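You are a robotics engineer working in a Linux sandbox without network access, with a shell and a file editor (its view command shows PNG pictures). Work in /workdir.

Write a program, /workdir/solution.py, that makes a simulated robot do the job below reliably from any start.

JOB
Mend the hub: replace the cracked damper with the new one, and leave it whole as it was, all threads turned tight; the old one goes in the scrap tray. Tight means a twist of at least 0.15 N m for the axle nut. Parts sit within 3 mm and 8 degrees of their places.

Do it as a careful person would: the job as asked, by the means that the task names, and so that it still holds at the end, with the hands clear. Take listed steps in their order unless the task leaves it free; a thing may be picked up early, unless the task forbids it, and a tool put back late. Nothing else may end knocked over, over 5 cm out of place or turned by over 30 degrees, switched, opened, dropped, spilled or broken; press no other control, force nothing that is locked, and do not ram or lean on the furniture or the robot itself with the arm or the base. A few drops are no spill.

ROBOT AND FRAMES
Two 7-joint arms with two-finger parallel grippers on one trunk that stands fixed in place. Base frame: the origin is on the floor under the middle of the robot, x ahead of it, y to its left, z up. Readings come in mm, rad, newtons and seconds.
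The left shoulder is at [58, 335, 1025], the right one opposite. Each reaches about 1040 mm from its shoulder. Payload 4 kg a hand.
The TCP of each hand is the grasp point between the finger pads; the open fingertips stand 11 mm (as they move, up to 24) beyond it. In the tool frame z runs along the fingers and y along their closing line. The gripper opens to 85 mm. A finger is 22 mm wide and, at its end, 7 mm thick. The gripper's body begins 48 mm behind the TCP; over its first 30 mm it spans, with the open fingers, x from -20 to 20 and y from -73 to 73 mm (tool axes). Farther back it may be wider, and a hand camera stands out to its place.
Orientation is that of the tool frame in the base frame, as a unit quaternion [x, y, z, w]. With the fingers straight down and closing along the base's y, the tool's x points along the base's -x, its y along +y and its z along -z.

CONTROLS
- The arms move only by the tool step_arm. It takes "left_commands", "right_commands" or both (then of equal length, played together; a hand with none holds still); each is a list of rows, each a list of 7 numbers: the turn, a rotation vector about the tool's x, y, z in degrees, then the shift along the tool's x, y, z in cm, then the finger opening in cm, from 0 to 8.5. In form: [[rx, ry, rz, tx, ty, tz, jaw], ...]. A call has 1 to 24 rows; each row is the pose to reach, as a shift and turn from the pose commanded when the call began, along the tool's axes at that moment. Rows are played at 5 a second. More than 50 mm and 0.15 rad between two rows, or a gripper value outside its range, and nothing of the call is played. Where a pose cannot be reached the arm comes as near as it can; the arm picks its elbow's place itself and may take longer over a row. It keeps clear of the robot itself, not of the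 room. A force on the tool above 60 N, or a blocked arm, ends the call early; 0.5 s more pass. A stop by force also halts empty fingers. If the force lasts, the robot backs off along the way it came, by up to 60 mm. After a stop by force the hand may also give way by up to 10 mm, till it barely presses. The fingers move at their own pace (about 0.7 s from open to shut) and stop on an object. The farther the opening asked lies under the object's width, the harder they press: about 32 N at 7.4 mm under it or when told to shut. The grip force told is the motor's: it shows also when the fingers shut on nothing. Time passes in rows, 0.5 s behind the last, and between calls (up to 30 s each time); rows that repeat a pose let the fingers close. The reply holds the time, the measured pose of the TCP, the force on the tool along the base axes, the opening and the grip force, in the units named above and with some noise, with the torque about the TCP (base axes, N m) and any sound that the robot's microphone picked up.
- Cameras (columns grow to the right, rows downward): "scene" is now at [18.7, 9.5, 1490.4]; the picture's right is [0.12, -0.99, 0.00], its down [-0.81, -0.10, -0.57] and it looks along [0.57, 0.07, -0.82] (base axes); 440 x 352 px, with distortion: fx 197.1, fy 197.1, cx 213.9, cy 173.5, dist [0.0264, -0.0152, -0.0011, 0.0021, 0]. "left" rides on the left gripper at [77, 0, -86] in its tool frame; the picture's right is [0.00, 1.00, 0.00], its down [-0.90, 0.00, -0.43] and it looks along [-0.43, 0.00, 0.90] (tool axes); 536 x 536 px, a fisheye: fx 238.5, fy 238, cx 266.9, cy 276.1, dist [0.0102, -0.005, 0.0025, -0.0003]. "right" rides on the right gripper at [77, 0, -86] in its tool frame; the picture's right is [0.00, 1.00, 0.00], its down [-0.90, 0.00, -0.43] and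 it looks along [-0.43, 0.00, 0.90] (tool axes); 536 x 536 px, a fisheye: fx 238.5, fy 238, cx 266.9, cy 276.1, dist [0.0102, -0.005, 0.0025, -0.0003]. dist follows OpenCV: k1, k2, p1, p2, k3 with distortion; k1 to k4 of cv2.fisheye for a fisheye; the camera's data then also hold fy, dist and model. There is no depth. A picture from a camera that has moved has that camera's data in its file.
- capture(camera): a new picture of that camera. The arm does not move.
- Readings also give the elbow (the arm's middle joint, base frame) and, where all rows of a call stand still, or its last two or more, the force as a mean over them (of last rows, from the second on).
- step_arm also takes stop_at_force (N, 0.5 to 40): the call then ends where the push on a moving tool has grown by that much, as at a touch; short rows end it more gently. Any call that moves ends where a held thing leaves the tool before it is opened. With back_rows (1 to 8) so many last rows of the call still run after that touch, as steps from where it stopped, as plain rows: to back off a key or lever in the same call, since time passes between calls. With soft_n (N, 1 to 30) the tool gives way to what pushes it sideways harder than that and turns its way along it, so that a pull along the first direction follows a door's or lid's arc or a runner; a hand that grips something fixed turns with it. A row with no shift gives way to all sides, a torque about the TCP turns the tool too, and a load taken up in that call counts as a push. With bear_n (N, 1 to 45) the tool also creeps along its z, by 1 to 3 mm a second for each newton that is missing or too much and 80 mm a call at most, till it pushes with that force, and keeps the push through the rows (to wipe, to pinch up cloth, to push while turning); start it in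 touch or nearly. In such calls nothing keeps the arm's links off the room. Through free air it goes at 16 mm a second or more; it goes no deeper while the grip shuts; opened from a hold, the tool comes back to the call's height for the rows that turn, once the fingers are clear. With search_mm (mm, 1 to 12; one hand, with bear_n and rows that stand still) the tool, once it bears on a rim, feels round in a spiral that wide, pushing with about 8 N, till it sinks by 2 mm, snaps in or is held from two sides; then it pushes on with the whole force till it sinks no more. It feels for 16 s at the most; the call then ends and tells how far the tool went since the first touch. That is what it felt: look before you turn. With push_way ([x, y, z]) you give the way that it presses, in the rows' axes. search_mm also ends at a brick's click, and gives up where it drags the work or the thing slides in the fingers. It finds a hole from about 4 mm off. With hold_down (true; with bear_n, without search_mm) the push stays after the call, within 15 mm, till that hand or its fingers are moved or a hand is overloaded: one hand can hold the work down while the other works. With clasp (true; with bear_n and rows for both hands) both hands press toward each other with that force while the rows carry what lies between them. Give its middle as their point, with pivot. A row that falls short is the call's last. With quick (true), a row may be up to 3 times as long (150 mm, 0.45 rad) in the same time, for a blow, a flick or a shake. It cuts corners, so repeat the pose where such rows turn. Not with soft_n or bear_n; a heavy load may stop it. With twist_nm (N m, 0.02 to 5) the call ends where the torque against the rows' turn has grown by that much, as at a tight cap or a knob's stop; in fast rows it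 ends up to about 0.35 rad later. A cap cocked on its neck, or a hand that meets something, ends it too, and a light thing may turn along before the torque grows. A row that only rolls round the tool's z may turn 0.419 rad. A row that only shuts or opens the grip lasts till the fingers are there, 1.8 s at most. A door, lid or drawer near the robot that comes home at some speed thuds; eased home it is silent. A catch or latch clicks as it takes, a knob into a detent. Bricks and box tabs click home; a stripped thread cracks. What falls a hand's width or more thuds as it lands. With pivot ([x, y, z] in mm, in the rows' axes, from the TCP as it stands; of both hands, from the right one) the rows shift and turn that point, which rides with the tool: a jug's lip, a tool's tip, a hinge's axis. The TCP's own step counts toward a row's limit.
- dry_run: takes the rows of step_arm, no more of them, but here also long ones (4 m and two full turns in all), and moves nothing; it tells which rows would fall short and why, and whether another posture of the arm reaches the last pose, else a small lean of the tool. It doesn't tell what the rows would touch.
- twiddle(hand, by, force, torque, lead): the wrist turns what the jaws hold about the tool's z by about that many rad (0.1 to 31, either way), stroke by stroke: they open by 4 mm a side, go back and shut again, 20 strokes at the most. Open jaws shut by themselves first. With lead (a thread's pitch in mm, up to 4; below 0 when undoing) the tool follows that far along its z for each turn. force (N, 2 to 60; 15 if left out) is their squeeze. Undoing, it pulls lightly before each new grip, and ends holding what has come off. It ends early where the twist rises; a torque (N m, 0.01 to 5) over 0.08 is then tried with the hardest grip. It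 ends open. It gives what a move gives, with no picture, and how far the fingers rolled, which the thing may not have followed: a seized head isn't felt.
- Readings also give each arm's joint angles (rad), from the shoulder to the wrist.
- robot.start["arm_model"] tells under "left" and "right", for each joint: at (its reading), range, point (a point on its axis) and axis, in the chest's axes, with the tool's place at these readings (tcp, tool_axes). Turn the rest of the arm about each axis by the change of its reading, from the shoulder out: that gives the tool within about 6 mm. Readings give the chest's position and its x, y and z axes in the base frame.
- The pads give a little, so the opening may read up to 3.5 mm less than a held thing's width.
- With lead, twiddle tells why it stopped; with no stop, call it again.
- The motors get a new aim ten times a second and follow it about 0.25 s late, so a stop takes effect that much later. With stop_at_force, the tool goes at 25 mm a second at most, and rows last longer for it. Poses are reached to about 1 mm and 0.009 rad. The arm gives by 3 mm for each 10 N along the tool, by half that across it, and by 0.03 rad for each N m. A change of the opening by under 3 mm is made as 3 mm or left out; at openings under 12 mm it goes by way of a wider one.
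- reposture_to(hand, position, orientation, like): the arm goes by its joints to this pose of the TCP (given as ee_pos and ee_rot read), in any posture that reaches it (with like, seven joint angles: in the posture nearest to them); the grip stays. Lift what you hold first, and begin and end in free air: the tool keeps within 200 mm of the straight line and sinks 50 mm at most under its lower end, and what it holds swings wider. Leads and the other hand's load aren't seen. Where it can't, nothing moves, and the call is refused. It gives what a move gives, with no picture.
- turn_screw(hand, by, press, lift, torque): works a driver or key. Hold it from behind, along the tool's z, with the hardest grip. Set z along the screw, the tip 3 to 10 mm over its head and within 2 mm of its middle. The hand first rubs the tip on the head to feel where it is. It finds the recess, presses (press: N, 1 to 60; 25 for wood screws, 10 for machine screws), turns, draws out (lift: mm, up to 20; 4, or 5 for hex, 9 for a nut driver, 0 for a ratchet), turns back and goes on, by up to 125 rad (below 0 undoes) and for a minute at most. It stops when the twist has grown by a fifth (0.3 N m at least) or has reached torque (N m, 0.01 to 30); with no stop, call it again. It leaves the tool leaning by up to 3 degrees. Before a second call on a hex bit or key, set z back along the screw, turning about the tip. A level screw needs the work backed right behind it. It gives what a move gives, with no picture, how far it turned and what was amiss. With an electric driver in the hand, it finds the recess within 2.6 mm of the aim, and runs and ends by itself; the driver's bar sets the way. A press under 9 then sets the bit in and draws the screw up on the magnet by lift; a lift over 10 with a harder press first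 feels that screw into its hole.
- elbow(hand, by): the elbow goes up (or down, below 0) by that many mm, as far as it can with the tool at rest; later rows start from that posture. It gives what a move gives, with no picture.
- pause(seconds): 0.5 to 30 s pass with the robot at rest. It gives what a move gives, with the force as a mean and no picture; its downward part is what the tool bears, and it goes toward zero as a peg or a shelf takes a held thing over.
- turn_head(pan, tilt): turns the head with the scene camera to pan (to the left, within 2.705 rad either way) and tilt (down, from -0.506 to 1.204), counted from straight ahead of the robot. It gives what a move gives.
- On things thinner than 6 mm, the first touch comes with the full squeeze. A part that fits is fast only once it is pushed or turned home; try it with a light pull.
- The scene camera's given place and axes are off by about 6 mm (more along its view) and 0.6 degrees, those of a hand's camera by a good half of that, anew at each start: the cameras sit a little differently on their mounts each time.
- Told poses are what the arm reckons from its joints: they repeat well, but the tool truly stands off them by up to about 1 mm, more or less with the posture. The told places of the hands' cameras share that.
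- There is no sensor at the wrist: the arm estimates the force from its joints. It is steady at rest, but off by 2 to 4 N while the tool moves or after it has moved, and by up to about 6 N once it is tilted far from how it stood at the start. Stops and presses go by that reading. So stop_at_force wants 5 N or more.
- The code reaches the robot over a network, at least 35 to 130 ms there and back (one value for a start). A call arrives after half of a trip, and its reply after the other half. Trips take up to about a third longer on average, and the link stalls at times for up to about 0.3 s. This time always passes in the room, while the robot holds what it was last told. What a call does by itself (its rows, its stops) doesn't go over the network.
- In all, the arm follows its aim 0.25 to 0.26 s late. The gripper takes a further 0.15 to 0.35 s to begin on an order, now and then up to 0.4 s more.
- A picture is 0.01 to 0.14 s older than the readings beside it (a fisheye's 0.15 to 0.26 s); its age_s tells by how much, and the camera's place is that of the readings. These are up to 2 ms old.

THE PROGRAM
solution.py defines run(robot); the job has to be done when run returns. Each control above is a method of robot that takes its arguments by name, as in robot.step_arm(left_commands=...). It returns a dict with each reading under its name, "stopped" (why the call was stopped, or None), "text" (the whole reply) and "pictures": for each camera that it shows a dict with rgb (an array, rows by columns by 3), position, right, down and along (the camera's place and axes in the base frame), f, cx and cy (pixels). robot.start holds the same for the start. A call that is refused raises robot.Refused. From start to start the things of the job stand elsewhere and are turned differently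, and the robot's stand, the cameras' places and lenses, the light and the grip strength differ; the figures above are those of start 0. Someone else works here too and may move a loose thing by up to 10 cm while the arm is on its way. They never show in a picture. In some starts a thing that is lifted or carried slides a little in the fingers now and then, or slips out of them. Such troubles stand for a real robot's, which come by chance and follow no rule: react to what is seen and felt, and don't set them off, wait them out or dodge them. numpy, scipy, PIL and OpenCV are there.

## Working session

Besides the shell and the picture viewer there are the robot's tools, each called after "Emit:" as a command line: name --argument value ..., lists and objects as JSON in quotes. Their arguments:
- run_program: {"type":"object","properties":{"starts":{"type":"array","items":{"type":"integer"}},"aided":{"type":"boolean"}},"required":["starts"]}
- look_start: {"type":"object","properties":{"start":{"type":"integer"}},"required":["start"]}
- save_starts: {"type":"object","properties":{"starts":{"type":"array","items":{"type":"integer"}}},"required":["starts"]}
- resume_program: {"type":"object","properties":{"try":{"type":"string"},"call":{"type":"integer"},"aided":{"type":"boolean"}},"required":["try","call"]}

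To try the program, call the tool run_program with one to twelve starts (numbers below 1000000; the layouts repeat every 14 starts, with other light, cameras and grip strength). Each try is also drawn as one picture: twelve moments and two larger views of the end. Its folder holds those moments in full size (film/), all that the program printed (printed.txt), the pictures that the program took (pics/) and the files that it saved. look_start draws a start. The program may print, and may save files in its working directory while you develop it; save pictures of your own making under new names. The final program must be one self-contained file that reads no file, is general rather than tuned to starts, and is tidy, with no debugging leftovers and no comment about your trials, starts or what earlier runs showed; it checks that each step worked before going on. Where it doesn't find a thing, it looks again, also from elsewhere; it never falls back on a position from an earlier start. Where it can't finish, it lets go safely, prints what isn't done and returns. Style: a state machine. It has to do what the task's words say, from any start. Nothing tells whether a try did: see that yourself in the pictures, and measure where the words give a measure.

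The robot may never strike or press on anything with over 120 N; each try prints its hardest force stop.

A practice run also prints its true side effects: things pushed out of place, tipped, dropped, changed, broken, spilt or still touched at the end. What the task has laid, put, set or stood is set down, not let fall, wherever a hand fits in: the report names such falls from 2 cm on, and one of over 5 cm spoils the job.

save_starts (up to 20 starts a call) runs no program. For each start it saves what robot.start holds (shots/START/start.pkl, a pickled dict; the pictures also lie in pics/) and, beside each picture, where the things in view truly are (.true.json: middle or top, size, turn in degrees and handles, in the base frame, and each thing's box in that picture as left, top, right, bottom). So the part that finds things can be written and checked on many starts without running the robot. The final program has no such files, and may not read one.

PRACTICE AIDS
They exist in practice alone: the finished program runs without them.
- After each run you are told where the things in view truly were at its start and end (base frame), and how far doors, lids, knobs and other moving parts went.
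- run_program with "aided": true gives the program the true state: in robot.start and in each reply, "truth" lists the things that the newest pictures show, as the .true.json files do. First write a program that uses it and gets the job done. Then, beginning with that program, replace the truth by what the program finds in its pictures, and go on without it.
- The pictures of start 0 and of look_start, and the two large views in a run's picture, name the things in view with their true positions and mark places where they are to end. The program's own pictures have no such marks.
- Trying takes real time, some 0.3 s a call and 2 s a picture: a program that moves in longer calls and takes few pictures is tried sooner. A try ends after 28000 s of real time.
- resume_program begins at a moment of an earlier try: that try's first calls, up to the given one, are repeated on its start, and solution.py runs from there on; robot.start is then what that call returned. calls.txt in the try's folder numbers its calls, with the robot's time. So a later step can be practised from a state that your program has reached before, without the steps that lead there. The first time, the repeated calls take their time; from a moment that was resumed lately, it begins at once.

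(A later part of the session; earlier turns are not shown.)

```bash
cd /workdir && cat dev/p4_bench.py
```

```text
# ---------------------------------------------------------------- the bench

class Bench:
    """What is known of the bench: the hub's place, the mat, the tray and the parts."""

    def __init__(self, origin, yaw):
        self.origin = origin    # on the axle's line, at the height of the bench top
        self.yaw = yaw          # along the hub's foot; toward the leaflet once the mat is measured
        self.low, self.high = np.full(2, -100.0), np.full(2, 100.0)
        self.white = None       # the mat's colour
        self.tray = None        # (middle, yaw of its long side)
        self.fitted = {OLD, *STACK}
        self.loose = {}         # the pose of each part that lies about
        self.pocket = None      # the direction from the axle in which the cracked damper sat

    # -- the lie of the land

    def above(self, height):
        return self.origin + height * UP

    def local(self, points):
        return (points - self.origin) @ frame(self.yaw)

    def seat(self, part):
        aside = POCKET_RING * heading(self.pocket) if part in (OLD, NEW) else 0.0
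        return self.above(part.seat) + aside

    def pockets(self):
        """Where the hub's dampers stand, under the carrier's bolts; an empty pocket is left out."""
        start = self.yaw + 45.0 if self.pocket is None else self.pocket
        return self.origin + POCKET_RING * heading(start + 90.0 * np.arange(0 if self.fitted & {OLD, NEW} else 1, 4))

    def mat_points(self, step, margin=0.0):
        """A raster over the mat; the margin widens it on all sides but the leaflet's."""
        xs = np.arange(self.low[0] - margin, self.high[0] + min(margin, 10.0), step)
        ys = np.arange(self.low[1] - margin, self.high[1] + margin, step)
        return (self.origin + grid(xs, ys) @ frame(self.yaw).T).reshape(len(xs), len(ys), 3)

    def hub_body(self):
        """The hub with what is now on its axle, as stacked cylinders; the axle comes last."""
        stack = [(r, part.seat + bottom, part.seat + top)
                 for part in STACK if part in self.fitted for r, bottom, top in part.body]
        return [(HUB_RADIUS, 0.0, HUB_FACE), *stack, (AXLE_RADIUS, HUB_FACE, AXLE_TOP)]

    def obstacles(self, points, skip=None):
        """For each thing on the bench: its level distance from the points, and its height."""
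        for radius, _, top in self.hub_body():
            yield level_distance(points, self.origin) - radius, top
        yield box_distance(points, self.origin, self.yaw, FOOT_HALF), FOOT_TOP
        radius, top = (BOLT_RADIUS, BOLT_TOP) if CARRIER in self.fitted else (OLD.radius, OLD.seat + OLD.height)
        for middle in self.pockets():
            yield level_distance(points, middle) - radius, top
        if self.tray:
            outside = box_distance(points, *self.tray, TRAY_HALF)
            yield outside, TRAY_FLOOR
            yield np.abs(outside + 1.0) - 2.0, TRAY_RIM
        for part, pose in self.loose.items():
            if part != skip:
                for radius, _, top in part.body if pose.tilt == 0 else [(part.radius + 4, 0, 2 * part.radius)]:
                    yield level_distance(points, pose.centre) - radius, pose.bottom - self.origin[2] + top

    def clearance(self, points, skip=None, above=0.0):
        """Level distance from the points to the nearest thing that stands higher than `above`."""
        return np.min([distance for distance, top in self.obstacles(points, skip) if self.origin[2] + top > above], 0)

    def support(self, points, skip=None):
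        """The height of what a thing would come to rest on at these points."""
        tops = [np.where((distance < 0) & (top < AXLE_TOP), top, 0.0) for distance, top in self.obstacles(points, skip)]
        return self.origin[2] + np.max(tops, 0)

    def leaflet_distance(self, points):
        local = self.local(points)
        return self.high[0] - 5.0 + LEAFLET_LEAN * local[..., 2] - local[..., 0]

    def on_mat(self, points):
        local = self.local(points)[..., :2]
        return ((local > self.low - 15.0) & (local < self.high + 15.0)).all(-1)

    def threaded(self, pose):
        """Whether the axle runs through a part that lies so."""
        return level_distance(pose.centre, self.origin) < 4.0 + 0.1 * pose.part.radius and abs(pose.axes[2, 2]) > 0.8

    @property
    def scrapped(self):
        """Whether the cracked damper is known to lie in the tray."""
        pose = self.loose.get(OLD)
        return (pose is not None and self.tray is not None and box_distance(pose.centre, *self.tray, TRAY_HALF) < -8.0
                and pose.bottom < self.origin[2] + TRAY_FLOOR + 8.0)

    def hand_clearance(self, tcp, axes, part):
        """The least gap between the hand, as it shuts on a part here, and anything that stands above its tips."""
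        tips = tcp + np.vstack([fingertips(gap) for gap in np.linspace(part.width, part.opening, 3)]) @ axes.T
        rest = tcp + hand_shape(part.opening) @ axes.T
        points, lowest = np.vstack([tips, rest]), tips[:, 2].min()
        gaps = [np.maximum(distance, points[:, 2] - self.origin[2] - top).min()
                for distance, top in self.obstacles(points, part) if self.origin[2] + top > lowest + 1.5]
        low = points[points[:, 2] < self.origin[2] + 290.0]
        return float(min(rest[:, 2].min() - lowest + 5.0, self.leaflet_distance(low).min() + 10.0, *gaps))

    def carry_height(self, tcp, axes, part):
        """The least height of the TCP over this place at which the hand and its load clear everything."""
        load = [circle(part.hang * UP, radius, 32)[0] for radius in np.arange(part.radius, 0.0, -10.0)]
        points = at_height(tcp, self.origin[2]) + np.vstack([*load, hand_shape(part.width)]) @ axes.T
        tops = np.max([np.where(distance < CARRY_GAP, top + MOST_SLIDE, CARRY_HEIGHT)
                       for distance, top in self.obstacles(points)], 0)
        over_things = (tops + self.origin[2] - points[:, 2]).max()
        past_leaflet = -self.leaflet_distance(points).min() / LEAFLET_LEAN
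        return self.origin[2] + max(over_things, min(past_leaflet, AXLE_TOP + part.hang))

    def neighbours(self, pose):
        """The loose parts that lie close to this one, the nearest first."""
        gaps = {part: level_distance(other.centre, pose.centre) - part.radius - pose.part.radius
                for part, other in self.loose.items() if part is not pose.part}
        return sorted((part for part in gaps if gaps[part] < 30.0), key=gaps.get)

    def free_spots(self, part, keep_clear=()):
        """Points of the mat on which a part can stand: with the gap round it, and the way to the edge."""
        points = self.mat_points(5.0).reshape(-1, 3)
        local = self.local(points)[:, :2]
        room = part.radius if part is CARRIER else part.opening / 2 + 10
        footing = 42.0 if part is CARRIER else part.radius + 8.0
        gap = np.minimum(self.clearance(points, skip=part), self.leaflet_distance(points + 15 * UP)) - room
        for middle, radius in keep_clear:
            gap = np.minimum(gap, level_distance(points, middle) - radius - part.radius)
        inset = np.minimum(local - self.low, self.high - local).min(1) - footing
        good = (gap >= 0) & (inset >= 0)
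        return points[good], gap[good], inset[good]

    # -- seeing

    def shows(self, view, points):
        return view.covers(points) & ~hidden(points, view.eye, self.hub_body(), self.origin)

    def measure_mat(self, views):
        """Find the mat's four edges and its colour, and the side where the printed leaflet stands."""
        distances, across = np.arange(76.0, 330.0, 2.0), np.arange(-72.0, 73.0, 4.0)
        edges, busy = [], []
        for side in range(4):
            strip = self.origin + grid(distances, across) @ frame(self.yaw + 90.0 * side).T
            strip = strip.reshape(len(distances), len(across), 3)
            rises, sharpness = [], []
            for view in views:
                _, red, yellow = np.moveaxis(view.colours(strip), -1, 0)
                blocked = (yellow > 0.6) | ~self.shows(view, strip)
                blocked = cv2.dilate(blocked.astype(np.uint8), np.ones((9, 5), np.uint8)) > 0
                rises.append(np.ma.array(np.roll(red + yellow, -2, 0) - np.roll(red + yellow, 2, 0), mask=blocked))
                sharpness.append(np.ma.array(view.sharpness(strip), mask=blocked))
            rises = np.ma.hstack(rises)
            rise = np.where(rises.count(1) >= 15, np.ma.median(rises, 1).filled(0), 0)[2:-2]
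            if rise.max() < 0.09:
                raise Trouble("an edge of the mat does not show")
            first = int(np.argmax(rise >= 0.09))
            index = first + int(rise[first:first + 4].argmax()) + 2
            edges.append(distances[index])
            beyond = np.ma.hstack(sharpness)[index + 15:index + 55].compressed()
            busy.append(np.minimum(beyond, 8.0).mean() if beyond.size else 0.0)
        back = int(np.argmax(busy))
        edges = np.roll(edges, -back)
        self.yaw += 90.0 * back
        self.high, self.low = edges[:2], -edges[2:]
        points = self.mat_points(8.0)
        self.white = np.median(np.vstack([view.colours(points)[self.shows(view, points)] for view in views]), 0)

    def find_tray(self, views):
        """Place the tray by its yellow, then by its rim; False where it does not show."""
        step = 3.0
        plane = self.mat_points(step, margin=130.0) + TRAY_RIM / 2 * UP
        votes = sum((view.colours(plane)[..., 2] > 0.62) & self.shows(view, plane) for view in views)
        mask = cv2.morphologyEx((votes > 0).astype(np.uint8), cv2.MORPH_OPEN, np.ones((3, 3), np.uint8))
        blobs = cv2.findContours(mask, cv2.RETR_EXTERNAL, cv2.CHAIN_APPROX_SIMPLE)[0]
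        if not blobs:
            return False
        blob = cv2.convexHull(max(blobs, key=cv2.contourArea))
        if cv2.contourArea(blob) * step ** 2 < 2 * TRAY_HALF.prod():
            return False
        corners = plane[blob[:, 0, 1], blob[:, 0, 0], :2].astype(np.float32)
        middle, _, slant = cv2.minAreaRect(corners)
        middle = at_height(middle, self.origin[2] + TRAY_RIM)

        def attempt(yaw):
            points, tangents = rectangle(middle, yaw, TRAY_HALF)
            sights = [(view, self.shows(view, points)) for view in views]
            total = max(sum(seen.sum() for _, seen in sights), len(points))
            shift, score = best_shift(
                lambda s: sum((v.edge_score(points[seen], tangents[seen], s) * seen.sum() / total
                               for v, seen in sights if seen.any()), np.zeros(len(s))), (16, 16, 0), steps=(1.5,))
            return score, yaw, middle + shift

        score, yaw, middle = max((attempt(slant + quarter + turn) for quarter in (0, 90)
                                  for turn in np.arange(-15, 16, 3)), key=lambda a: a[0])
        if score > TRAY_FIT:
            self.tray = (at_height(middle, self.origin[2]), yaw)
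        return score > TRAY_FIT

    def tray_floor_shows(self, view):
        """Whether the tray's yellow floor lies round the place where its middle should be."""
        ring = circle(self.tray[0] + TRAY_FLOOR * UP, 25.0)[0]
        return view.has_colour(YELLOW + self.white, ring).mean() > 0.7

    def refine(self, pose, views, span, steps=(1.0, 0.25)):
        """The pose, shifted within +-span to where the pictures show the part best."""
        skin, limits, sights = pose.skin(), pose.part.colour + self.white, []
        for view in views:
            points, tangents = pose.outline(view.eye)
            seen = self.shows(view, points)
            if seen.mean() > 0.55:
                sights.append((view, points[seen], tangents[seen]))

        def match(shifts):
            total = np.zeros(len(shifts))
            for view, points, tangents in sights:
                coloured = view.has_colour(limits, shifts[:, None] + skin).mean(1)
                total += view.shape_score(points, tangents, shifts) * np.minimum(0.2 + 1.6 * coloured, 1.0)
            return total / (len(sights) + 0.15)

        shift, score = best_shift(match, span, steps)
        return replace(pose, centre=pose.centre + shift, score=score) if sights else replace(pose, score=0.0)

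    def hints(self, part, views, points, count, least_views):
        """Of these points, the few round which the pictures show the part's colour and some edges."""
        skins = points[:, None] + Pose(part, np.zeros(3)).skin()
        total, witnesses = np.zeros(len(points)), np.zeros(len(points))
        for view in views:
            seen = self.shows(view, points)
            likeness = view.has_colour(part.colour + self.white, skins) * view.sample(view.texture, skins)
            total += seen * likeness.mean(1)
            witnesses += seen
        merit, found = total / (np.maximum(witnesses, least_views) + 0.15), []
        while len(found) < count and merit.max() > 0.04:
            found.append(points[merit.argmax()])
            merit[np.linalg.norm(points - found[-1], axis=1) < 16.0] = 0.0
        return found

    def pose_near(self, part, views, centre, span):
        """The likeliest pose of a part near this point: resting flat, or propped against something."""
        def all_round(point, tilt, step):
            last = 1 if tilt % 180 == 0 else 180 if part.reversible and tilt == 90 else 360
            return [Pose(part, point, toward, tilt) for toward in range(0, last, step)]

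        floor, poses = self.support(centre, skip=part), [Pose(part, centre)]
        for tilt in part.rests:
            tries = [self.refine(pose, views, (span, span, 0), (2.0,))
                     for pose in all_round(at_height(centre, floor + part.depth(tilt)), tilt, 20)]
            poses.append(self.polish(max(tries, key=lambda p: p.score), views, free=False))
        if self.clearance(centre, skip=part) < part.radius + span:
            tries = [self.refine(pose, views, (span, span, span), (span / 2,))
                     for tilt in range(0, max(part.rests[-1], 30) + 1, 30) for pose in all_round(centre, tilt, 45)]
            for pose in sorted(tries, key=lambda p: (self.threaded(p) and p.tilt > 90.0, -p.score))[:3]:
                pose = self.polish(pose, views, free=True)
                level = 0.0 if pose.tilt < 9.0 else 180.0 if pose.tilt > 171.0 else pose.tilt
                poses.append(replace(pose, score=0.9 * pose.score, tilt=level))
        pose = max((replace(p, score=p.score * self.plausibility(p)) for p in poses), key=lambda p: p.score)
        return self.right_way_up(pose, views) if part is SHIELD and not self.threaded(pose) else pose

    @staticmethod
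    def right_way_up(pose, views):
        """A shield has the same outline both ways up; a bevel round its upper face tells that it is upright."""
        axis = pose.axes[:, 2]
        if abs(axis[2]) < 0.7:
            return pose
        axes, middle = pose.axes * np.sign(axis[2]), pose.foot + SHIELD.height / 2 * axis

        def edge(radius):
            points, tangents = circle(SHIELD.height / 2 * UP, radius, 36)
            return sum(v.edge_score(middle + points @ axes.T, tangents @ axes.T, np.zeros((1, 3)))[0] for v in views)

        if (edge(15.5) > 2.5 * edge(12.0)) == (axis[2] > 0):
            return pose
        return replace(pose, centre=2 * middle - pose.centre, toward=pose.toward + 180.0, tilt=180.0 - pose.tilt)

    def polish(self, pose, views, free):
        """Improve a pose by ever smaller steps; unless `free`, its tilt and height stay."""
        for turn, shift in ((12.0, 1.5), (6.0, 1.0), (3.0, 0.5)):
            if free:
                tries = [pose.nudged(t) for t in grid((-turn, 0, turn), (-turn, 0, turn))]
            else:
                tries = [replace(pose, toward=pose.toward + t) for t in ((0, -turn, turn) if pose.tilt % 180 else (0,))]
            span = (shift, shift, shift if free else 0)
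            pose = max((self.refine(p, views, span, (shift,)) for p in tries), key=lambda p: p.score)
        return pose

    def guesses(self, part, views):
        """Poses in which the pictures may show a part, on the bench or on the hub; the likeliest first."""
        ground = self.mat_points(4.0, margin=120.0).reshape(-1, 3)
        ground = ground[level_distance(ground, self.origin) > HUB_RADIUS]
        ground[:, 2] = self.support(ground, skip=part) + part.waist
        across = np.arange(-80.0, 81.0, 4.0)
        air = self.origin + grid(across, across, np.arange(HUB_FACE, AXLE_TOP + 20.0, 6.0))
        over = air[:, 2] - self.support(air, skip=part)
        air = air[(over > 2.0) & ((over < part.waist + 25.0) | (level_distance(air, self.origin) < 9.0))]
        hints = (self.hints(part, views, ground[self.on_mat(ground)], 7, 1)
                 + self.hints(part, views, ground[~self.on_mat(ground)], 4, 2) + self.hints(part, views, air, 7, 2))
        found = []
        for pose in sorted((self.pose_near(part, views, hint, 6.0) for hint in hints), key=lambda p: -p.score):
            if pose.score > 0.8 * FAINT_FIT and all(np.linalg.norm(pose.centre - p.centre) > 15.0 for p in found):
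                found.append(pose)
        return found

    def plausibility(self, pose):
        """Zero if the part would float, be inside a thing or be upturned on the axle; low where it seldom rests."""
        points, bottom = pose.skin(), pose.bottom - self.origin[2]
        if self.threaded(pose) and pose.tilt > 90.0:
            return 0.0
        highest = AXLE_TOP - 2.0 if self.threaded(pose) else SHIELD.seat + 2.0
        heights = points[:, 2] - self.origin[2]
        under_rim = (heights < HUB_FACE) & (level_distance(points, self.origin) > FOOT_HALF)
        inside = [(distance < -1.0) & (heights < top - 2.0) & ~(under_rim & (top >= HUB_FACE))
                  for distance, top in self.obstacles(points, skip=pose.part)]
        if not -2.0 - 0.1 * pose.part.radius < bottom < highest or np.any(inside, 0).mean() > 0.12:
            return 0.0
        others = [other.centre for other in self.loose.values() if other.part not in (pose.part, CARRIER)]
        others += [] if CARRIER in self.fitted else list(self.pockets())
        perched = pose.part.radius <= OLD.radius and any(level_distance(pose.centre, at) < 15.0 for at in others)
        return 0.6 if pose.part is not CARRIER and (perched or not self.on_mat(pose.centre)) else 1.0
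```

```bash
cd /workdir && sed -n 250,405p dev/p5_job.py
```

```text
        self.travel(tcp + 20.0 * UP, self.hub_yaw, NUT.opening)
        if arm.feel_down(tcp[2], step=2.5) > tcp[2] + 2.5:
            raise Trouble("the fingers came down on something at the nut")

    # -- states: finding things

    def find_hub(self):
        for guess in hub_candidates(self.views):
            self.arm, self.helper = sorted(self.arms, key=lambda a: level_distance(guess, a.shoulder))
            arm = self.arm
            self.stand_aside(self.helper)
            arm.go_home()
            stand = guess - 80.0 * heading(bearing(guess - arm.shoulder))
            stand = arm.within_reach(at_height(stand, BENCH_GUESS + 330.0))
            arm.move(stand, arm.yaw_for_wrist(stand), jaw=WIDE_OPEN)
            overview = arm.look()
            for middle in [*hub_candidates([overview]), guess]:
                plate, yaw, score = fit_sprocket(overview, middle, (12, 12, 12))
                if score > HOLES_FIT:
                    self.bench, self.views = Bench(plate - PLATE_TOP * UP, yaw), [overview]
                    return self.measure_hub
        return self.look_elsewhere

    def look_elsewhere(self):
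        pans = (0.0, 0.8, -0.8)
        if self.head_turns == len(pans):
            return None
        for arm in self.arms:
            self.stand_aside(arm)
        self.robot.turn_head(pan=pans[self.head_turns], tilt=0.9)
        self.head_turns += 1
        self.views = [View(self.robot.capture(camera=name)["pictures"][name]) for name in ("scene", "left", "right")]
        return self.find_hub

    def measure_hub(self):
        """Fix the hub's place and the camera's mount from all round, and the height by touch."""
        arm, bench = self.arm, self.bench
        views = self.look_round() + self.views
        sightings = []
        for view in views:
            plate, yaw, _ = fit_sprocket(view, bench.above(PLATE_TOP), (14, 14, 8), [bench.yaw])
            sightings += sight_holes(view, plate, yaw)
        if len(sightings) < 16:
            raise Trouble("the sprocket's holes do not show well")
        _, plate, yaw, _ = calibrate(sightings, bench.above(PLATE_TOP), bench.yaw, 20.0)
        yaws = bolt_yaw(views[1], plate, yaw) + 90.0 * np.arange(4)
        self.hub_yaw = self.carrier_yaw = min(yaws, key=lambda y: arm.strain(plate, y))

        top = plate[2] - PLATE_TOP + AXLE_TOP + FINGER_REACH
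        arm.move(at_height(plate, top + 18.0), self.hub_yaw, jaw=0.0)
        touched = arm.feel_down(top - 20.0)
        arm.move(at_height(plate, touched + 18.0))
        if touched < top - 17.0:
            raise Trouble("the axle was not felt")
        arm.mount, plate, _, misfit = calibrate(sightings, plate + (touched - top) * UP, yaw, 0.05)
        if misfit > 1.0:
            raise Trouble("the views of the hub disagree")
        bench.origin, bench.yaw = plate - PLATE_TOP * UP, self.hub_yaw
        bench.measure_mat(views)
        self.lost[NEW] = bench.origin
        self.take_stock(views)
        return self.choose

    def take_stock(self, views):
        """Bring the places of the tray and the loose parts up to date, and go after the lost ones."""
        bench = self.bench
        bench.find_tray(views)
        for part, pose in list(bench.loose.items()):
            if 0.0 < bench.refine(pose, views, (3, 3, 0), (1.0,)).score < FAINT_FIT / 2:
                self.lose(part)
        for part in sorted(self.lost, key=lambda p: -p.radius):
            for guess in bench.guesses(part, views)[:3]:
                pose = bench.pose_near(part, self.look_round(guess.centre), guess.centre, 8.0)
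                if pose.score > CLEAR_FIT:
                    self.note(pose)
                    break

    def survey(self):
        """Look for what is missing: first where it was, then at the axle's tip, then from all over the mat."""
        bench = self.bench
        corners = bench.origin + grid(*np.transpose([bench.low + 60.0, bench.high - 60.0])) @ frame(bench.yaw).T
        for place in [*self.lost.values(), bench.above(AXLE_TOP), bench.origin, *corners]:
            self.take_stock(self.look_round(place))
            if bench.tray and not self.lost:
                return self.choose
        self.troubles += MAX_TROUBLES // 2
        raise Trouble(f"not found: {', '.join(part.name for part in self.lost) or 'scrap tray'}")

    def find_cracked(self):
        """With the carrier off: which of the four dampers is the brown, cracked one."""
        arm, bench = self.arm, self.bench
        self.travel(at_height(bench.origin, self.travel_height()), self.hub_yaw, jaw=WIDE_OPEN)
        view = arm.look()
        stump = replace(OLD, body=((OLD.radius, HUB_FACE - OLD.seat, OLD.height),))
        dampers = []
        for direction in self.carrier_yaw + 45.0 + 90.0 * np.arange(4):
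            foot = bench.above(OLD.seat) + POCKET_RING * heading(direction)
            points, tangents = Pose.standing(stump, foot).outline(view.eye)
            foot = foot + best_shift(lambda s: view.edge_score(points, tangents, s), (3, 3, 0))[0]
            red = np.median(view.colours(circle(foot + OLD.height * UP, 11.0)[0])[:, 1])
            dampers.append((red, wrap(bearing(foot - bench.origin) - direction), direction))
        dampers.sort()
        if dampers[-1][0] - dampers[-2][0] < 0.08:
            self.hub_yaw = min((self.hub_yaw - 90.0, self.hub_yaw + 90.0), key=lambda y: arm.strain(bench.origin, y))
            raise Trouble("no damper stands out as the cracked one")
        turn = float(np.median([d[1] for d in dampers]))
        self.carrier_yaw += turn
        bench.pocket = dampers[-1][2] + turn
        return self.choose

    # -- states: handling

    def choose(self):
        """The next step, from where the parts are."""
        bench = self.bench
        if self.askew:
            return self.stand_up
        if self.lost or bench.tray is None:
            return self.survey
        strays = [part for part, pose in bench.loose.items() if not (part is OLD and bench.scrapped)
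                  and (pose.tilt or pose.bottom > bench.origin[2] + 2.0)]
        if NEW in bench.fitted and bench.scrapped:
            wanted = next((part for part in STACK if part not in bench.fitted), None)
        elif OLD in bench.fitted:
            wanted = next((part for part in STACK[::-1] if part in bench.fitted), OLD)
        else:
            wanted = NEW if bench.scrapped else OLD
        self.part = self.held or next(iter(strays), wanted)
        if self.held:
            if self.held is not wanted or self.misfit or strays or OLD in bench.fitted:
                return self.park
            return self.scrap if wanted is OLD else self.fit
        if self.part is None:
            return self.check if self.nut_tight else self.tighten
        if self.part in bench.loose:
            tilt = bench.loose[self.part].tilt
            return self.take_by_pins if self.part is CARRIER and tilt > 135.0 else self.rescue if tilt else self.fetch
        if self.part is OLD and bench.pocket is None:
            return self.find_cracked
        return self.undo_nut if self.part is NUT else self.take_off

    def undo_nut(self):
        for attempt in range(MAX_ROUNDS):
            self.reach_nut()
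            stop, turns = self.arm.twiddle(-1, 0.6 + 0.2 * attempt)
            self.nut_turns += turns
            if "come off" in stop:
                self.aside = 0.0
                self.lift(NUT)
                return self.choose
        raise Trouble("the nut does not come off")

    def take_off(self):
        part, bench = self.part, self.bench
        if part is CARRIER:
            self.take_stock(self.look_round())
```

```bash
cd /workdir && cat dev/p1_model.py dev/p3_arm.py
```

```text
"""Mend the hub: strip it, swap the cracked damper, rebuild it and tighten the nut.

Lengths are in mm and angles in degrees, in the base frame. The "yaw" of a hand is the
level direction in which its camera looks while the fingers point down; its "lean" tips
the wrist toward that direction, about the jaws' closing line.
"""
from dataclasses import dataclass, replace

import cv2
import numpy as np
from scipy.optimize import least_squares
from scipy.spatial.transform import Rotation

AHEAD, LEFT, UP = np.eye(3)

# Build of the hub and the things round it; heights count from the bench top.
BENCH_GUESS = 740.0     # a usual bench height, to aim the first look; it is then measured
AXLE_RADIUS, AXLE_TOP = 6.0, 134.0
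HUB_RADIUS, HUB_FACE, FOOT_HALF, FOOT_TOP = 62.0, 51.0, 57.0, 12.0
POCKET_RING = 33.0      # the dampers, and the carrier's pins and bolts, stand on this circle
PLATE_TOP = 72.5        # upper face of the sprocket
BOLT_RADIUS, BOLT_TOP = 6.5, 77.5
HOLE_RING, HOLE_RADIUS = 54.3, 6.75
HOLE_ANGLES = 22.5 + 45.0 * np.arange(8)
THREAD_PITCH, THREAD_TURNS = 1.25, 6.1
NUT_TORQUE = 0.4        # N m; the job asks for 0.15 at least
TRAY_HALF, TRAY_RIM, TRAY_FLOOR = np.array([54.0, 41.5]), 26.0, 4.0
LEAFLET_LEAN = 0.45     # it leans away by this much for each mm of height

WIDE_OPEN = 85.0
FINGER_HALF = 11.0      # half a finger's width
FINGER_REACH = 24.0     # the shut fingertips stand this far beyond the TCP
LEAST_LEAN, MOST_LEAN = -40.0, 70.0
CARRY_HEIGHT = 48.0     # a part is carried this high at least: just over all that is loose
CARRY_GAP = 12.0        # and this far clear of the rest, sideways
MOST_SLIDE = 17.0       # it can slide down this far in the fingers and still be held
SEARCH_HEIGHT = 100.0   # a look round is taken from at least this far above the place
LOOK_HEIGHT = 50.0      # a close look is taken from this far above the grip
RIM_BIAS = 0.8          # in such a look, rounded rims make a part seem this much nearer

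# For turning the carrier over between the hands.
LEVEL_POSTURE = (0.1, 0.6, 0.0, 2.2, -1.7, 1.5, 1.1)    # rad; the hand points across the chest, with room to roll
STAND_OFF = 120.0       # that hand comes and goes by a place this far from the carrier
TURNING_ROOM = 110.0    # the working hand waits this far above it

# How far toward the fingers a hand camera's view is free, as the slope of a ray from its axis.
BETWEEN_FINGERS, PAST_FINGERS, PAST_LOAD, PAST_CARRIER = 0.35, 0.14, 0.05, -0.47
# Least scores of an outline in the pictures: for a guess, a find, the tray and the sprocket's holes.
FAINT_FIT, CLEAR_FIT, TRAY_FIT, HOLES_FIT = 0.19, 0.26, 0.38, 0.45
MAX_STATES, MAX_TROUBLES, MAX_ROUNDS = 130, 9, 8

# Least and most brightness, redness and yellowness of a colour, as logarithms against the mat.
DARK = ((-3.0, -0.12, -0.15), (-0.35, 0.2, 0.17))
STEEL = ((-0.8, -0.1, -0.1), (1.2, 0.14, 0.18))
RED = ((-3.0, 0.42, -0.2), (1.0, 3.0, 0.35))
BROWN = ((-1.6, 0.17, 0.15), (-0.05, 0.6, 0.8))
GOLD = ((-0.6, 0.03, 0.22), (1.0, 0.28, 0.65))
YELLOW = ((-1.0, 0.1, 0.4), (1.0, 0.6, 3.0))


@dataclass(frozen=True)
class Part:
    name: str
    colour: tuple
    body: tuple     # stacked cylinders (radius, bottom, top), from the part's foot
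    rings: tuple    # radii of the circles that show on its ends
    skin: tuple     # circles (radius, height) inside it, which show its colour
    waist: float    # the height on it that is best for the jaws
    seat: float     # height of its foot when it is fitted
    hang: float     # how far its foot hangs under the TCP in the working grip
    width: float    # what the jaws read in that grip
    opening: float  # the jaws' opening to come down round it
    rests: tuple    # the tilts at which it can lie on a flat top

    @property
    def radius(self):
        return max(r for r, _, _ in self.body)

    @property
    def height(self):
        return self.body[-1][2]

    @property
    def reversible(self):
        return len(self.body) == 1

    def depth(self, tilt):
        """How far its lowest point lies under its waist at this tilt."""
        rims = [(0.0, 0.0)] + [(r, z) for r, *ends in self.body for z in ends]
        return max(r * np.sin(np.radians(tilt)) + (self.waist - z) * np.cos(np.radians(tilt)) for r, z in rims)


NUT = Part("axle nut", DARK, body=((13, 0, 2), (10.2, 2, 13)), rings=(6,), skin=((10, 1), (8, 9)),
           waist=7.5, seat=119.0, hang=27.5, width=18.8, opening=38.0, rests=(0, 106, 180))
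SPACER = Part("axle spacer", STEEL, body=((11.5, 0, 18.6),), rings=(6.5,), skin=((9, 1), (9, 17.6)),
              waist=9.3, seat=100.4, hang=25.5, width=22.9, opening=40.0, rests=(0, 90))
SHIELD = Part("dust shield", RED, body=((20, 0, 6.5), (17, 9.3, 9.5)), rings=(6.5,), skin=((17, 3), (11, 7)),
              waist=3.5, seat=90.0, hang=23.2, width=39.6, opening=56.0, rests=(0, 90, 180))
CARRIER = Part("sprocket carrier", GOLD, body=((46, 18, 22), (71, 22, 24.5), (23, 24.5, 42)), rings=(6.5,),
               skin=((49, 23), (64, 23)), waist=33.0, seat=48.0, hang=47.3, width=46.1, opening=60.0, rests=(0, 180))
UPTURNED = replace(CARRIER, hang=41.0, width=75.0, opening=WIDE_OPEN)     # its grip by two opposite pins
OLD = Part("cracked damper", BROWN, body=((14, 0, 24),), rings=(6.5, 8.3), skin=((11, 5), (11, 19)),
           waist=12.0, seat=38.0, hang=37.6, width=24.9, opening=42.0, rests=(0, 90))
NEW = replace(OLD, name="new damper", colour=DARK)
STACK = (CARRIER, SHIELD, SPACER, NUT)
CARRIER_PLATE = PLATE_TOP - CARRIER.seat    # the upper face of its sprocket, over its foot
UPTURNED_PLATE = CARRIER.height - CARRIER.body[1][1]
FLANGE_RADIUS, PIN_RADIUS = CARRIER.body[0][0], 4.5


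class Trouble(Exception):
    """A step did not work; the job looks at where things are and goes on."""


# ---------------------------------------------------------------- geometry

def wrap(angle, period=360.0):
    return (angle + period / 2) % period - period / 2


def heading(angle):
    a = np.radians(angle)
    return np.stack([np.cos(a), np.sin(a), np.zeros_like(a)], -1)


def bearing(vector):
    return float(np.degrees(np.arctan2(vector[1], vector[0])))


def at_height(point, z):
    return np.array([point[0], point[1], z], float)


def level_distance(a, b):
    return np.linalg.norm((np.asarray(a) - b)[..., :2], axis=-1)


def frame(yaw, tilt=0.0):
    """Axes (as columns) of a frame turned by yaw, with its z tilted toward that heading."""
    return Rotation.from_euler("ZY", [yaw, tilt], degrees=True).as_matrix()


def grid(xs, ys, zs=(0.0,)):
    return np.stack(np.meshgrid(xs, ys, zs, indexing="ij"), -1).reshape(-1, 3).astype(float)


def box_distance(points, centre, yaw, half):
    """Level distance from points to a rectangle, below zero inside it."""
    over = np.abs((points - centre) @ frame(yaw))[..., :2] - half
    return np.linalg.norm(np.maximum(over, 0), axis=-1) + np.minimum(over.max(-1), 0)


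def circle(centre, radius, count=24):
    """Points on a level circle, and its tangents there."""
    angles = np.arange(count) * 360.0 / count
    return centre + radius * heading(angles), heading(angles + 90.0)


def hidden(points, eye, body, foot=np.zeros(3)):
    """Which points a stack of upright cylinders hides from the eye."""
    points = points - foot
    ray = eye - foot - points
    rise = np.where(np.abs(ray[..., 2]) < 1e-6, 1e-6, ray[..., 2])
    nearest = -(points[..., :2] * ray[..., :2]).sum(-1) / ((ray[..., :2] ** 2).sum(-1) + 1e-9)
    result = np.zeros(points.shape[:-1], bool)
    for radius, bottom, top in body:
        ends = np.clip([(z - points[..., 2]) / rise for z in (bottom + 0.05, top - 0.05)], 0, 1)
        low, high = ends.min(0), ends.max(0)
        closest = points + np.clip(nearest, low, high)[..., None] * ray
        result |= (high > low) & (np.linalg.norm(closest[..., :2], axis=-1) < radius - 0.3)
    return result


@dataclass(frozen=True, eq=False)
class Pose:
    """How a part lies: the point of its axis at its waist, and that axis's tilt toward a heading."""
    part: Part
    centre: np.ndarray
    toward: float = 0.0
    tilt: float = 0.0
    score: float = 0.0      # how well the pictures show it so

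    @classmethod
    def standing(cls, part, foot):
        return cls(part, foot + part.waist * UP)

    @property
    def axes(self):
        return frame(self.toward, self.tilt)

    @property
    def foot(self):
        return self.centre - self.part.waist * self.axes[:, 2]

    @property
    def bottom(self):
        return self.centre[2] - self.part.depth(self.tilt)

    def nudged(self, turn):
        """The pose after a small turn (a rotation vector in its own axes) about its centre."""
        axis = self.axes @ Rotation.from_rotvec(turn, degrees=True).apply(UP)
        return replace(self, toward=bearing(axis), tilt=float(np.degrees(np.arccos(np.clip(axis[2], -1, 1)))))

    def skin(self):
        return self.foot + np.vstack([circle(z * UP, r, 10)[0] for r, z in self.part.skin]) @ self.axes.T

    def outline(self, eye):
        """The part's edges that the eye can see: points and tangents."""
        part, foot, axes = self.part, self.foot, self.axes
        local = (eye - foot) @ axes
        away = np.hypot(local[0], local[1])
        edges = [circle(z * UP, r, 16) for r in part.rings for z in (part.body[0][1], part.height)]
        for radius, bottom, top in part.body:
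            edges += [circle(top * UP, radius), circle(bottom * UP, radius)]
            heights = np.arange(bottom + 2.0, top, 3.0)[:, None] * UP
            if away > radius:
                swing = np.degrees(np.arccos(radius / away))
                edges += [(heights + radius * heading(bearing(local) + side), np.tile(UP, (len(heights), 1)))
                          for side in (-swing, swing)]
        points, tangents = (np.vstack(e) for e in zip(*edges))
        seen = ~hidden(points, local, part.body)
        return foot + points[seen] @ axes.T, tangents[seen] @ axes.T


# ---------------------------------------------------------------- one arm

def hand_axes(yaw, lean=0.0):
    return frame(yaw, lean) * [-1.0, 1.0, -1.0]


def fingertip_reach(opening):
    return FINGER_REACH - 13.0 * ((opening - 15.0) / 70.0) ** 2


def finger_points(opening, depth, *outs):
    ys = [side * (opening / 2 + out) for out in outs for side in (-1, 1)]
    return grid((-FINGER_HALF, 0, FINGER_HALF), ys, (depth,))


def fingertips(opening):
    return finger_points(opening, fingertip_reach(opening), 0, 3.5, 7)


def hand_shape(opening):
    """Points on the hand and wrist behind the fingertips, in the tool's axes."""
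    fingers = [finger_points(opening, *level) for level in ((8, 0, 9), (-2, 0, 14), (-22, 10, 21, 32))]
    body = grid((-20, 0, 20), np.linspace(-73, 73, 13), (-46,))
    camera = grid(np.linspace(40, 100, 6), np.linspace(-25, 25, 5), (-70, -110))
    wrist = [circle(depth * UP, 40.0 if depth > -140 else 47.0, 16)[0] for depth in np.arange(-80, -361, -20)]
    return np.vstack([*fingers, body, camera, *wrist])


class Arm:
    """Moves one hand to poses in the base frame, and keeps count of the pose commanded."""

    def __init__(self, robot, hand):
        self.robot, self.hand = robot, hand
        self.reading = robot.start
        self.mount = np.zeros(6)
        model = robot.start["arm_model"][hand]
        joints = np.array(model["point"])
        self.shoulder = np.array(robot.start["chest position"]) + joints[1]
        self.outward = LEFT * np.sign(self.shoulder[1])
        self.home = self.shoulder + 295.0 * AHEAD + 50.0 * self.outward + 125.0 * UP
        self.meeting = self.shoulder + 340.0 * AHEAD - 155.0 * self.outward + 125.0 * UP
        self.length = np.linalg.norm(joints[3] - joints[1]) + np.linalg.norm(joints[5] - joints[3]) - 6.0
        self.tool_length = np.linalg.norm(model["tcp"] - joints[5])
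        self.shoulder_sense = np.sign(np.dot(model["axis"][0], UP))
        self.wrist_sense = np.sign(np.dot(model["axis"][6], UP))
        self.jaw = self.width
        self.resync()

    def read(self, name):
        return np.array(self.reading[f"{self.hand}_{name}"], float)

    @property
    def position(self):
        return self.read("ee_pos")

    @property
    def axes(self):
        return Rotation.from_quat(self.read("ee_rot")).as_matrix()

    @property
    def width(self):
        return float(self.read("gripper_width"))

    @property
    def gripping(self):
        return self.read("grip_force") > 5.0 and self.width > 2 * AXLE_RADIUS + 2.0

    @property
    def pinching(self):
        """Whether the jaws press on something as thin as the sprocket."""
        return self.read("grip_force") > 5.0 and 2.0 < self.width < 10.0

    @property
    def yaw(self):
        return bearing(self.aim_axes[:, 1]) - 90.0

    @property
    def lean(self):
        lean = np.degrees(np.arctan2(self.aim_axes[2, 0], -self.aim_axes[2, 2]))
        return 5.0 * round(lean / 5.0)

    def resync(self):
        """Take the measured pose for the commanded one."""
        self.aim, self.aim_axes, self.doubt = self.position, self.axes, 1.0

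    def refine_aim(self):
        """In free air the readings scatter round the commanded pose; average them into it."""
        if np.linalg.norm(self.position - self.aim) > 4.0:
            self.resync()
            return
        gain = self.doubt / (self.doubt + 1)
        self.doubt = self.doubt * (1 - gain) + 0.01
        turn = Rotation.from_matrix(self.aim_axes.T @ self.axes).as_rotvec()
        self.aim = self.aim + gain * (self.position - self.aim)
        self.aim_axes = self.aim_axes @ Rotation.from_rotvec(gain * turn).as_matrix()

    def reach_centre(self, yaw=0.0, lean=0.0):
        """With the hand held so, the TCP stays in a ball of the arm's length round this point."""
        return self.shoulder + self.tool_length * hand_axes(yaw, lean)[:, 2]

    def spare_reach(self, points, yaw=0.0, lean=0.0):
        return self.length - np.linalg.norm(points - self.reach_centre(yaw, lean), axis=-1)

    def within_reach(self, point, yaw=0.0, lean=0.0):
        """The point, drawn in at its height as far as the arm needs."""
        out = point - self.reach_centre(yaw, lean)
        radius = np.sqrt(max(self.length ** 2 - out[2] ** 2, 0.0))
        return point - at_height(out, 0.0) * max(0.0, 1 - radius / np.linalg.norm(out[:2]))

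    def ceiling(self):
        """How high the hand gets if it goes straight up."""
        centre = self.reach_centre(self.yaw, self.lean)
        return centre[2] + np.sqrt(max(self.length ** 2 - level_distance(self.aim, centre) ** 2, 0.0))

    def wrist_angle(self, point, yaw):
        """About where the last joint would stand at that pose, if it turned there directly."""
        swing = wrap(bearing(point - self.shoulder) - bearing(self.aim - self.shoulder))
        return np.degrees(self.read("joint angles")[6]) + self.wrist_sense * (wrap(yaw - self.yaw) - swing)

    def strain(self, point, yaw):
        """How far the last joint would stand from the middle of its range."""
        return abs(wrap(self.wrist_angle(point, yaw)))

    def yaw_for_wrist(self, point, angle=0.0):
        return self.yaw + self.wrist_sense * (angle - self.wrist_angle(point, self.yaw))

    def call(self, control, **arguments):
        try:
            self.reading = getattr(self.robot, control)(**arguments)
        except self.robot.Refused as refusal:
            raise Trouble(f"{control} was refused: {refusal}") from refusal
        return self.reading["stopped"] or ""

    def play(self, poses, **options):
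        """Go through (point, axes) poses; True where a touch that was asked for ended it early."""
        for first in range(0, len(poses), 24):
            batch = poses[first:first + 24]
            rows = [[*Rotation.from_matrix(self.aim_axes.T @ axes).as_rotvec(degrees=True).tolist(),
                     *(self.aim_axes.T @ (point - self.aim) / 10).tolist(), min(self.jaw, WIDE_OPEN) / 10]
                    for point, axes in batch]
            stop = self.call("step_arm", **{f"{self.hand}_commands": rows}, **options)
            self.aim, self.aim_axes = batch[-1]
            if "out of reach" in self.reading["text"]:
                stop = f"the {self.hand} arm fell short"
            felt = "as much as was asked" in stop or ("bear_n" in options and "left the tool" not in stop)
            if stop and not felt:
                self.resync()
                raise Trouble(stop)
            if stop:
                return True
        return False

    def line(self, point, yaw, lean, step):
        """The poses of a straight way from here; the wrist turns the way that its range allows."""
        turn, tip = wrap(yaw - self.yaw), lean - self.lean
        if abs(turn) > 1.0:
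            wrist = self.wrist_angle(point, yaw)
            turn += self.wrist_sense * (wrap(wrist) - wrist)
        count = int(np.ceil(max(1.0, np.linalg.norm(point - self.aim) / step, np.hypot(turn / 7.0, tip / 4.0))))
        return [(self.aim + share * (point - self.aim), hand_axes(self.yaw + share * turn, self.lean + share * tip))
                for share in np.arange(count + 1) / count]

    def follow(self, poses):
        self.play(poses[1:] + poses[-1:])
        self.refine_aim()

    def move(self, point=None, yaw=None, lean=None, jaw=None, step=35.0):
        """A straight move through free air."""
        poses = self.line(self.aim if point is None else point, self.yaw if yaw is None else yaw,
                          self.lean if lean is None else lean, step)
        self.jaw = self.jaw if jaw is None else jaw
        self.follow(poses)

    def shift(self, way, step, **options):
        """A straight move that keeps the hand's axes, whatever they are."""
        count = int(np.ceil(max(1.0, np.linalg.norm(way) / step)))
        poses = [(self.aim + share * way, self.aim_axes) for share in np.arange(1, count + 1) / count]
        return self.play(poses + poses[-1:], **options)

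    def reposture(self, point, axes, like):
        """Go to a pose by the joints. Where no way is found nothing moves, and it is asked for anew."""
        for tries_left in reversed(range(MAX_ROUNDS)):
            try:
                self.call("reposture_to", hand=self.hand, position=point.tolist(), like=list(like),
                          orientation=Rotation.from_matrix(axes).as_quat().tolist())
                break
            except Trouble:
                if not tries_left:
                    raise
        self.resync()

    def go_home(self):
        """Take up the working posture: fingers down, elbow up, the other joints in mid-range."""
        out = bearing(self.home - self.shoulder)
        like = (self.shoulder_sense * np.radians(out), 0.1, 0.0, 1.5, 0.0, 1.55, 0.0)
        self.reposture(self.home, hand_axes(out + 180.0), like)

    def feel_down(self, z, step=1.5):
        """Sink toward height z until something bears the hand; the height it came to."""
        target, previous = at_height(self.aim, z), np.inf
        for _ in range(4):
            if not self.shift(target - self.aim, step, stop_at_force=6.0):
                break
            height = self.position[2]
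            self.aim, self.doubt = at_height(target, height), max(self.doubt, 0.2)
            if previous - height < 0.6:
                break
            previous = height
        return self.position[2]

    def feel_for_hole(self, width):
        """Press lightly and spiral until what is held sinks."""
        self.play([(self.aim, self.aim_axes)] * 2, bear_n=8.0, search_mm=width)
        self.resync()
        return self.position[2]

    def wiggle(self):
        """Press lightly and turn to and fro, so that pins find their holes."""
        turns = [self.aim_axes @ frame(angle) for angle in (1, 2, 3, 4, 2, 0, -1, -2, -3, -4, -2, 0, 0)]
        self.play([(self.aim, axes) for axes in turns], bear_n=5.0)
        self.resync()
        return self.position[2]

    def set_jaws(self, opening):
        self.jaw = opening
        self.play([(self.aim, self.aim_axes)])

    def twiddle(self, sense, torque):
        """One round of turning the nut: why it stopped, and the turns that the fingers made."""
        stop = self.call("twiddle", hand=self.hand, by=31.0 * sense, force=25.0, torque=torque,
                         lead=THREAD_PITCH * sense)
        self.resync()
        self.jaw = 0.0 if self.gripping else self.width
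        return stop, abs(float(self.reading.get("fingers rolled", 0.0))) / (2 * np.pi)

    def look(self, clear=PAST_FINGERS):
        return View(self.robot.capture(camera=self.hand)["pictures"][self.hand], self.mount, clear)
```

```bash
cd /workdir && cat dev/wrap.py; ls runs | tail -20; cat dev/ld.py
```

```text
# ======== test wrapper
import pickle as _pk, time as _tm, builtins as _bi, traceback as _tb
DROPS=@DROPS@
_log=None
def _L(*a): _bi.print(*a,file=_log,flush=True)
_prev=[None]
def print(*a):
    _L('PRINT',*a); t=str(a[0]).replace('; the commanded pose is now the measured one','')[:100]
    if 'injected' not in t and t!=_prev[0]: _bi.print(t)
    _prev[0]=t
def _fmt(x):
    if isinstance(x,Pose): return f"<{x.part.name} {np.round(x.centre,1)} to {x.toward:.0f} tilt {x.tilt:.0f} s {x.score:.2f}>"
    if isinstance(x,Part): return x.name
    if isinstance(x,np.ndarray): return str(np.round(x,3 if x.size==6 else 1)) if x.size<7 else '[..]'
    if isinstance(x,float): return f'{x:.2f}'
    if isinstance(x,(list,tuple)): return '('+', '.join(_fmt(y) for y in x[:5])+')'
    if isinstance(x,View): return 'V'
    return str(x)[:40]
class _Guard:
    def __init__(s,r,calls=1100,secs=1500):
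        s._r=r; s._n=0; s._max=calls; s._t=_tm.time()+secs; s.start=r.start; s.Refused=r.Refused; s._last={}; s.job=None
        s.rng=np.random.default_rng(int(r.start['pictures']['scene']['rgb'].sum())+abs(DROPS)); s.drops=0; s.next=s.rng.integers(1,4); s.lifts=0
    def inject(s,kw):
        j=s.job; key=j.arm.hand+'_commands'
        if DROPS<=0 or s.drops>=4 or not j.held or j.askew or key not in kw or len(kw)>1: return None
        if DROPS>=91:
            rows=kw[key]; P=np.array([j.arm.aim+j.arm.aim_axes@(10*np.array(r[3:6])) for r in rows]); o=j.bench.origin
            if s.state not in('park','fit') or j.held in(OLD,NEW) or level_distance(np.vstack([P,j.arm.aim]),o).max()>6 or s.drops>=3: return None
            lo=min(P[-1][2],j.arm.aim[2]); hi=max(P[-1][2],j.arm.aim[2])
            if hi-lo<3 and s.state=='park' or s.rng.random()>(0.7 if j.held is CARRIER else 0.4) or j.held.name+s.state in s.__dict__.setdefault('done',[]): return None
            s.done.append(j.held.name+s.state)
            free=o[2]+AXLE_TOP+j.held.hang-(18 if j.held is CARRIER else 0)
            z=s.rng.uniform(min(max(lo,free-8),hi),hi); off=s.rng.uniform(0,3.5)*heading(s.rng.uniform(0,360))*(z>free+1)
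            up=at_height(j.arm.aim,z)-j.arm.aim; R=lambda d,w=0:[0,0,0,*(j.arm.aim_axes.T@d/10).tolist(),w]
            s.drops+=1; _L('INJECT',j.held.name,z-free,off); _bi.print('inject',s.state,j.held.name,'over',round(z-free),'off',round(np.linalg.norm(off),1))
            return {key:[R(up*k/8) for k in range(1,9)]+[R(up+off)]*2+[R(up+off,j.held.width/10+0.8)]}
        if DROPS>=90:
            if j.held is not CARRIER or s.drops or s.state!='park': return None
            rows=kw[key]; P=[j.arm.aim+j.arm.aim_axes@(10*np.array(r[3:6])) for r in rows]
            if np.linalg.norm((P[-1]-P[0])[:2])<40: return None
            off=s.rng.uniform(6,60); f=off/np.linalg.norm((P[-1]-P[0])[:2]); row=[0,0,0,*(j.arm.aim_axes.T@at_height((P[-1]-P[0])*f,0)/10).tolist(),0]
            s.drops+=1; _L('INJECT',j.held.name,round(off)); _bi.print('inject',round(off))
            return {key:[[x/2 for x in row],row,row,row,row[:6]+[6.5]]}
        if s.state not in ('park','fit','scrap') or s.lifts<s.next: return None
        rows=kw[key]; P=[j.arm.aim+j.arm.aim_axes@(10*np.array(r[3:6])) for r in rows]
        if np.linalg.norm((P[-1]-P[0])[:2])<40: return None
        d=level_distance(np.array(P),j.bench.origin)
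        i=int(s.rng.integers(min(len(d),23))); rows=[list(r) for r in rows[:i+1]]; rows.append(rows[-1][:6]+[j.held.opening/10])
        s.drops+=1; s.next=s.lifts+s.rng.integers(2,4); _L('INJECT',j.held.name,np.round(d[i])); _bi.print('inject',j.held.name,round(d[i]),'h',round(P[i][2]-j.held.hang-j.bench.origin[2]))
        return {key:rows}
    def __getattr__(s,k):
        f=getattr(s._r,k)
        def g(**kw):
            s._n+=1
            if s._n>s._max or _tm.time()>s._t: raise SystemExit('watchdog')
            inj=s.inject(kw) if k=='step_arm' else None
            r=f(**(inj or kw))
            if inj: r=dict(r,stopped='the held thing left the tool (injected)')
            if k=='capture':
                b=s.job.bench
                _pk.dump(dict(r,state=s._last,mount=s.job.arm.mount,bench=b and dict(vars(b),fitted=[p.name for p in b.fitted],loose={p.name:(q.centre,q.toward,q.tilt) for p,q in b.loose.items()}),lost=[p.name for p in s.job.lost],held=s.job.held and s.job.held.name),open(f'c{s._n:03d}.pkl','wb'))
                _L(s._n,'capture',[(t['name'],t['centre'],t['yaw'],t['tilt']) for t in r.get('truth',[]) if 'centre' in t and any(n in t['name'] for n in ('damper','axle','shield','carrier','tray'))])
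            else:
                s._last={a:b for a,b in r.items() if a!='pictures'}
                h=kw.get('hand') or ('left' if 'left_commands' in kw else 'right')
                ex=[t[:110] for t in r['text'].split('\n') if not t.startswith(('left_','right_','clock','chest','head','left joints allow','right joints allow'))]
                if h+'_ee_pos' in r: _L(s._n,k,h,r['clock'],r[h+'_ee_pos'],'F',r[h+'_force'],'Tz',r[h+'_wrist_torque'][2],'w',r[h+'_gripper_width'],r[h+'_grip_force'],'j',np.round(r[h+'_joint angles'][2:],2).tolist(),'el',np.round(r[h+'_elbow']).tolist(),ex)
            return r
        return g
_run=run
def run(robot):
    global _log
    _log=open('log.txt','w'); g=_Guard(robot); t=_tm.time(); seq=[]
    def state(f,n):
        def w(self):
            g.job=self; g.state=n; _L('==',n,self.part.name if self.part else '',g._n)
            if n in('survey','rescue','drag','hand_over'): seq.append(n)
            if DROPS==90 and n=='find_cracked': raise SystemExit('reached find_cracked')
            try: return f(self)
            except Trouble: raise
            except Exception: _L(_tb.format_exc()); _bi.print('BUG',_tb.format_exc()[-500:]); raise
        w.__name__=n; return w
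    for n in 'find_hub look_elsewhere measure_hub survey find_cracked undo_nut take_off park fetch rescue drag stand_up take_by_pins hand_over take_back dismiss_helper scrap fit feel_seat tighten check recover leave'.split(): setattr(Job,n,state(getattr(Job,n),n))
    def trace(c,n,args=True):
        f=getattr(c,n) if c else globals()[n]
        def w(*a,**k):
            t0=_tm.process_time(); r=f(*a,**k)
            if n=='lift': g.lifts+=1
            _L('   .',n,_fmt(a[1:]) if args else '','->',_fmt(r),f'{_tm.process_time()-t0:.1f}s'); return r
        setattr(c,n,w) if c else globals().__setitem__(n,w)
    for n in 'see_standing note awkward_grip parking_spot see_carrier_held set_down lift'.split(): trace(Job,n)
    for n in 'guesses find_tray tray_floor_shows'.split(): trace(Bench,n,False)
    for n in 'feel_down feel_for_hole wiggle twiddle'.split(): trace(Arm,n)
    trace(None,'calibrate',False); trace(None,'fit_sprocket',False)
    _gr=Job.grasp; cnt=[0]
    def gr(self,part,tcp,top,slack=2.5):
        if DROPS<0 and not self.askew and cnt[0]<3 and g.rng.random()<(0.5 if part in (SPACER,CARRIER) else 0.2):
            hi={NUT:6.5,SPACER:13,SHIELD:3.5,CARRIER:12,OLD:7,NEW:7}[part]; s=g.rng.uniform(0.65*hi,hi); tcp=tcp+s*UP; cnt[0]+=1
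            _L('SLIDE',part.name,s); _bi.print('slide',g.state,part.name,round(s,1))
        return _gr(self,part,tcp,top,slack)
    Job.grasp=gr
    _pn=Bench.pose_near
    def pn(self,part,views,centre,span):
        r=_pn(self,part,views,centre,span)
        if span>7: _L('   . second look',_fmt(r))
        return r
    Bench.pose_near=pn
    try: _run(g)
    except SystemExit as e: _bi.print(e)
    except Exception: _L(_tb.format_exc()); _bi.print(_tb.format_exc()[-700:])
    _bi.print('calls',g._n,'real',round(_tm.time()-t),'surveys',seq.count('survey'),'rescues',seq.count('rescue'),'drags',seq.count('drag'),'flips',seq.count('hand_over'))
044_start182
044_start183
045_start174
046_start174
047_start0
047_start1
047_start11
047_start12
047_start3
047_start5
047_start6
047_start7
048_start1
048_start10
048_start13
048_start2
048_start3
048_start4
048_start8
048_start9
import sys,glob,pickle,re,time; sys.path.insert(0,'/workdir/dev')
from sol import *
import vw,dr
PARTS={p.name:p for p in (NUT,SPACER,SHIELD,CARRIER,OLD,NEW)}
def fmt(x): return f"<{np.round(x.centre,1)} to {x.toward:.0f} tilt {x.tilt:.0f} s {x.score:.2f}>"
def cap(run,start,n):
    r=pickle.load(open(f'/workdir/runs/{run}_start{start}/c{n:03d}.pkl','rb'))
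    v=View(list(r['pictures'].values())[0],r['mount']); b=None
    if r['bench']:
        b=Bench(0,0); vars(b).update(r['bench']); b.fitted={PARTS[n] for n in b.fitted}
        b.loose={PARTS[n]:Pose(PARTS[n],*q) for n,q in b.loose.items()}
    return v,b,r
def caps(run,start): return sorted(int(f[-7:-4]) for f in glob.glob(f'/workdir/runs/{run}_start{start}/c[0-9]*.pkl'))
def tr(r,part):
    n=part.name.replace('new ','')
    return [(np.array(t['centre']),t['yaw'],t['tilt']) for t in r.get('truth',[]) if t['name']==n and 'centre' in t]
```

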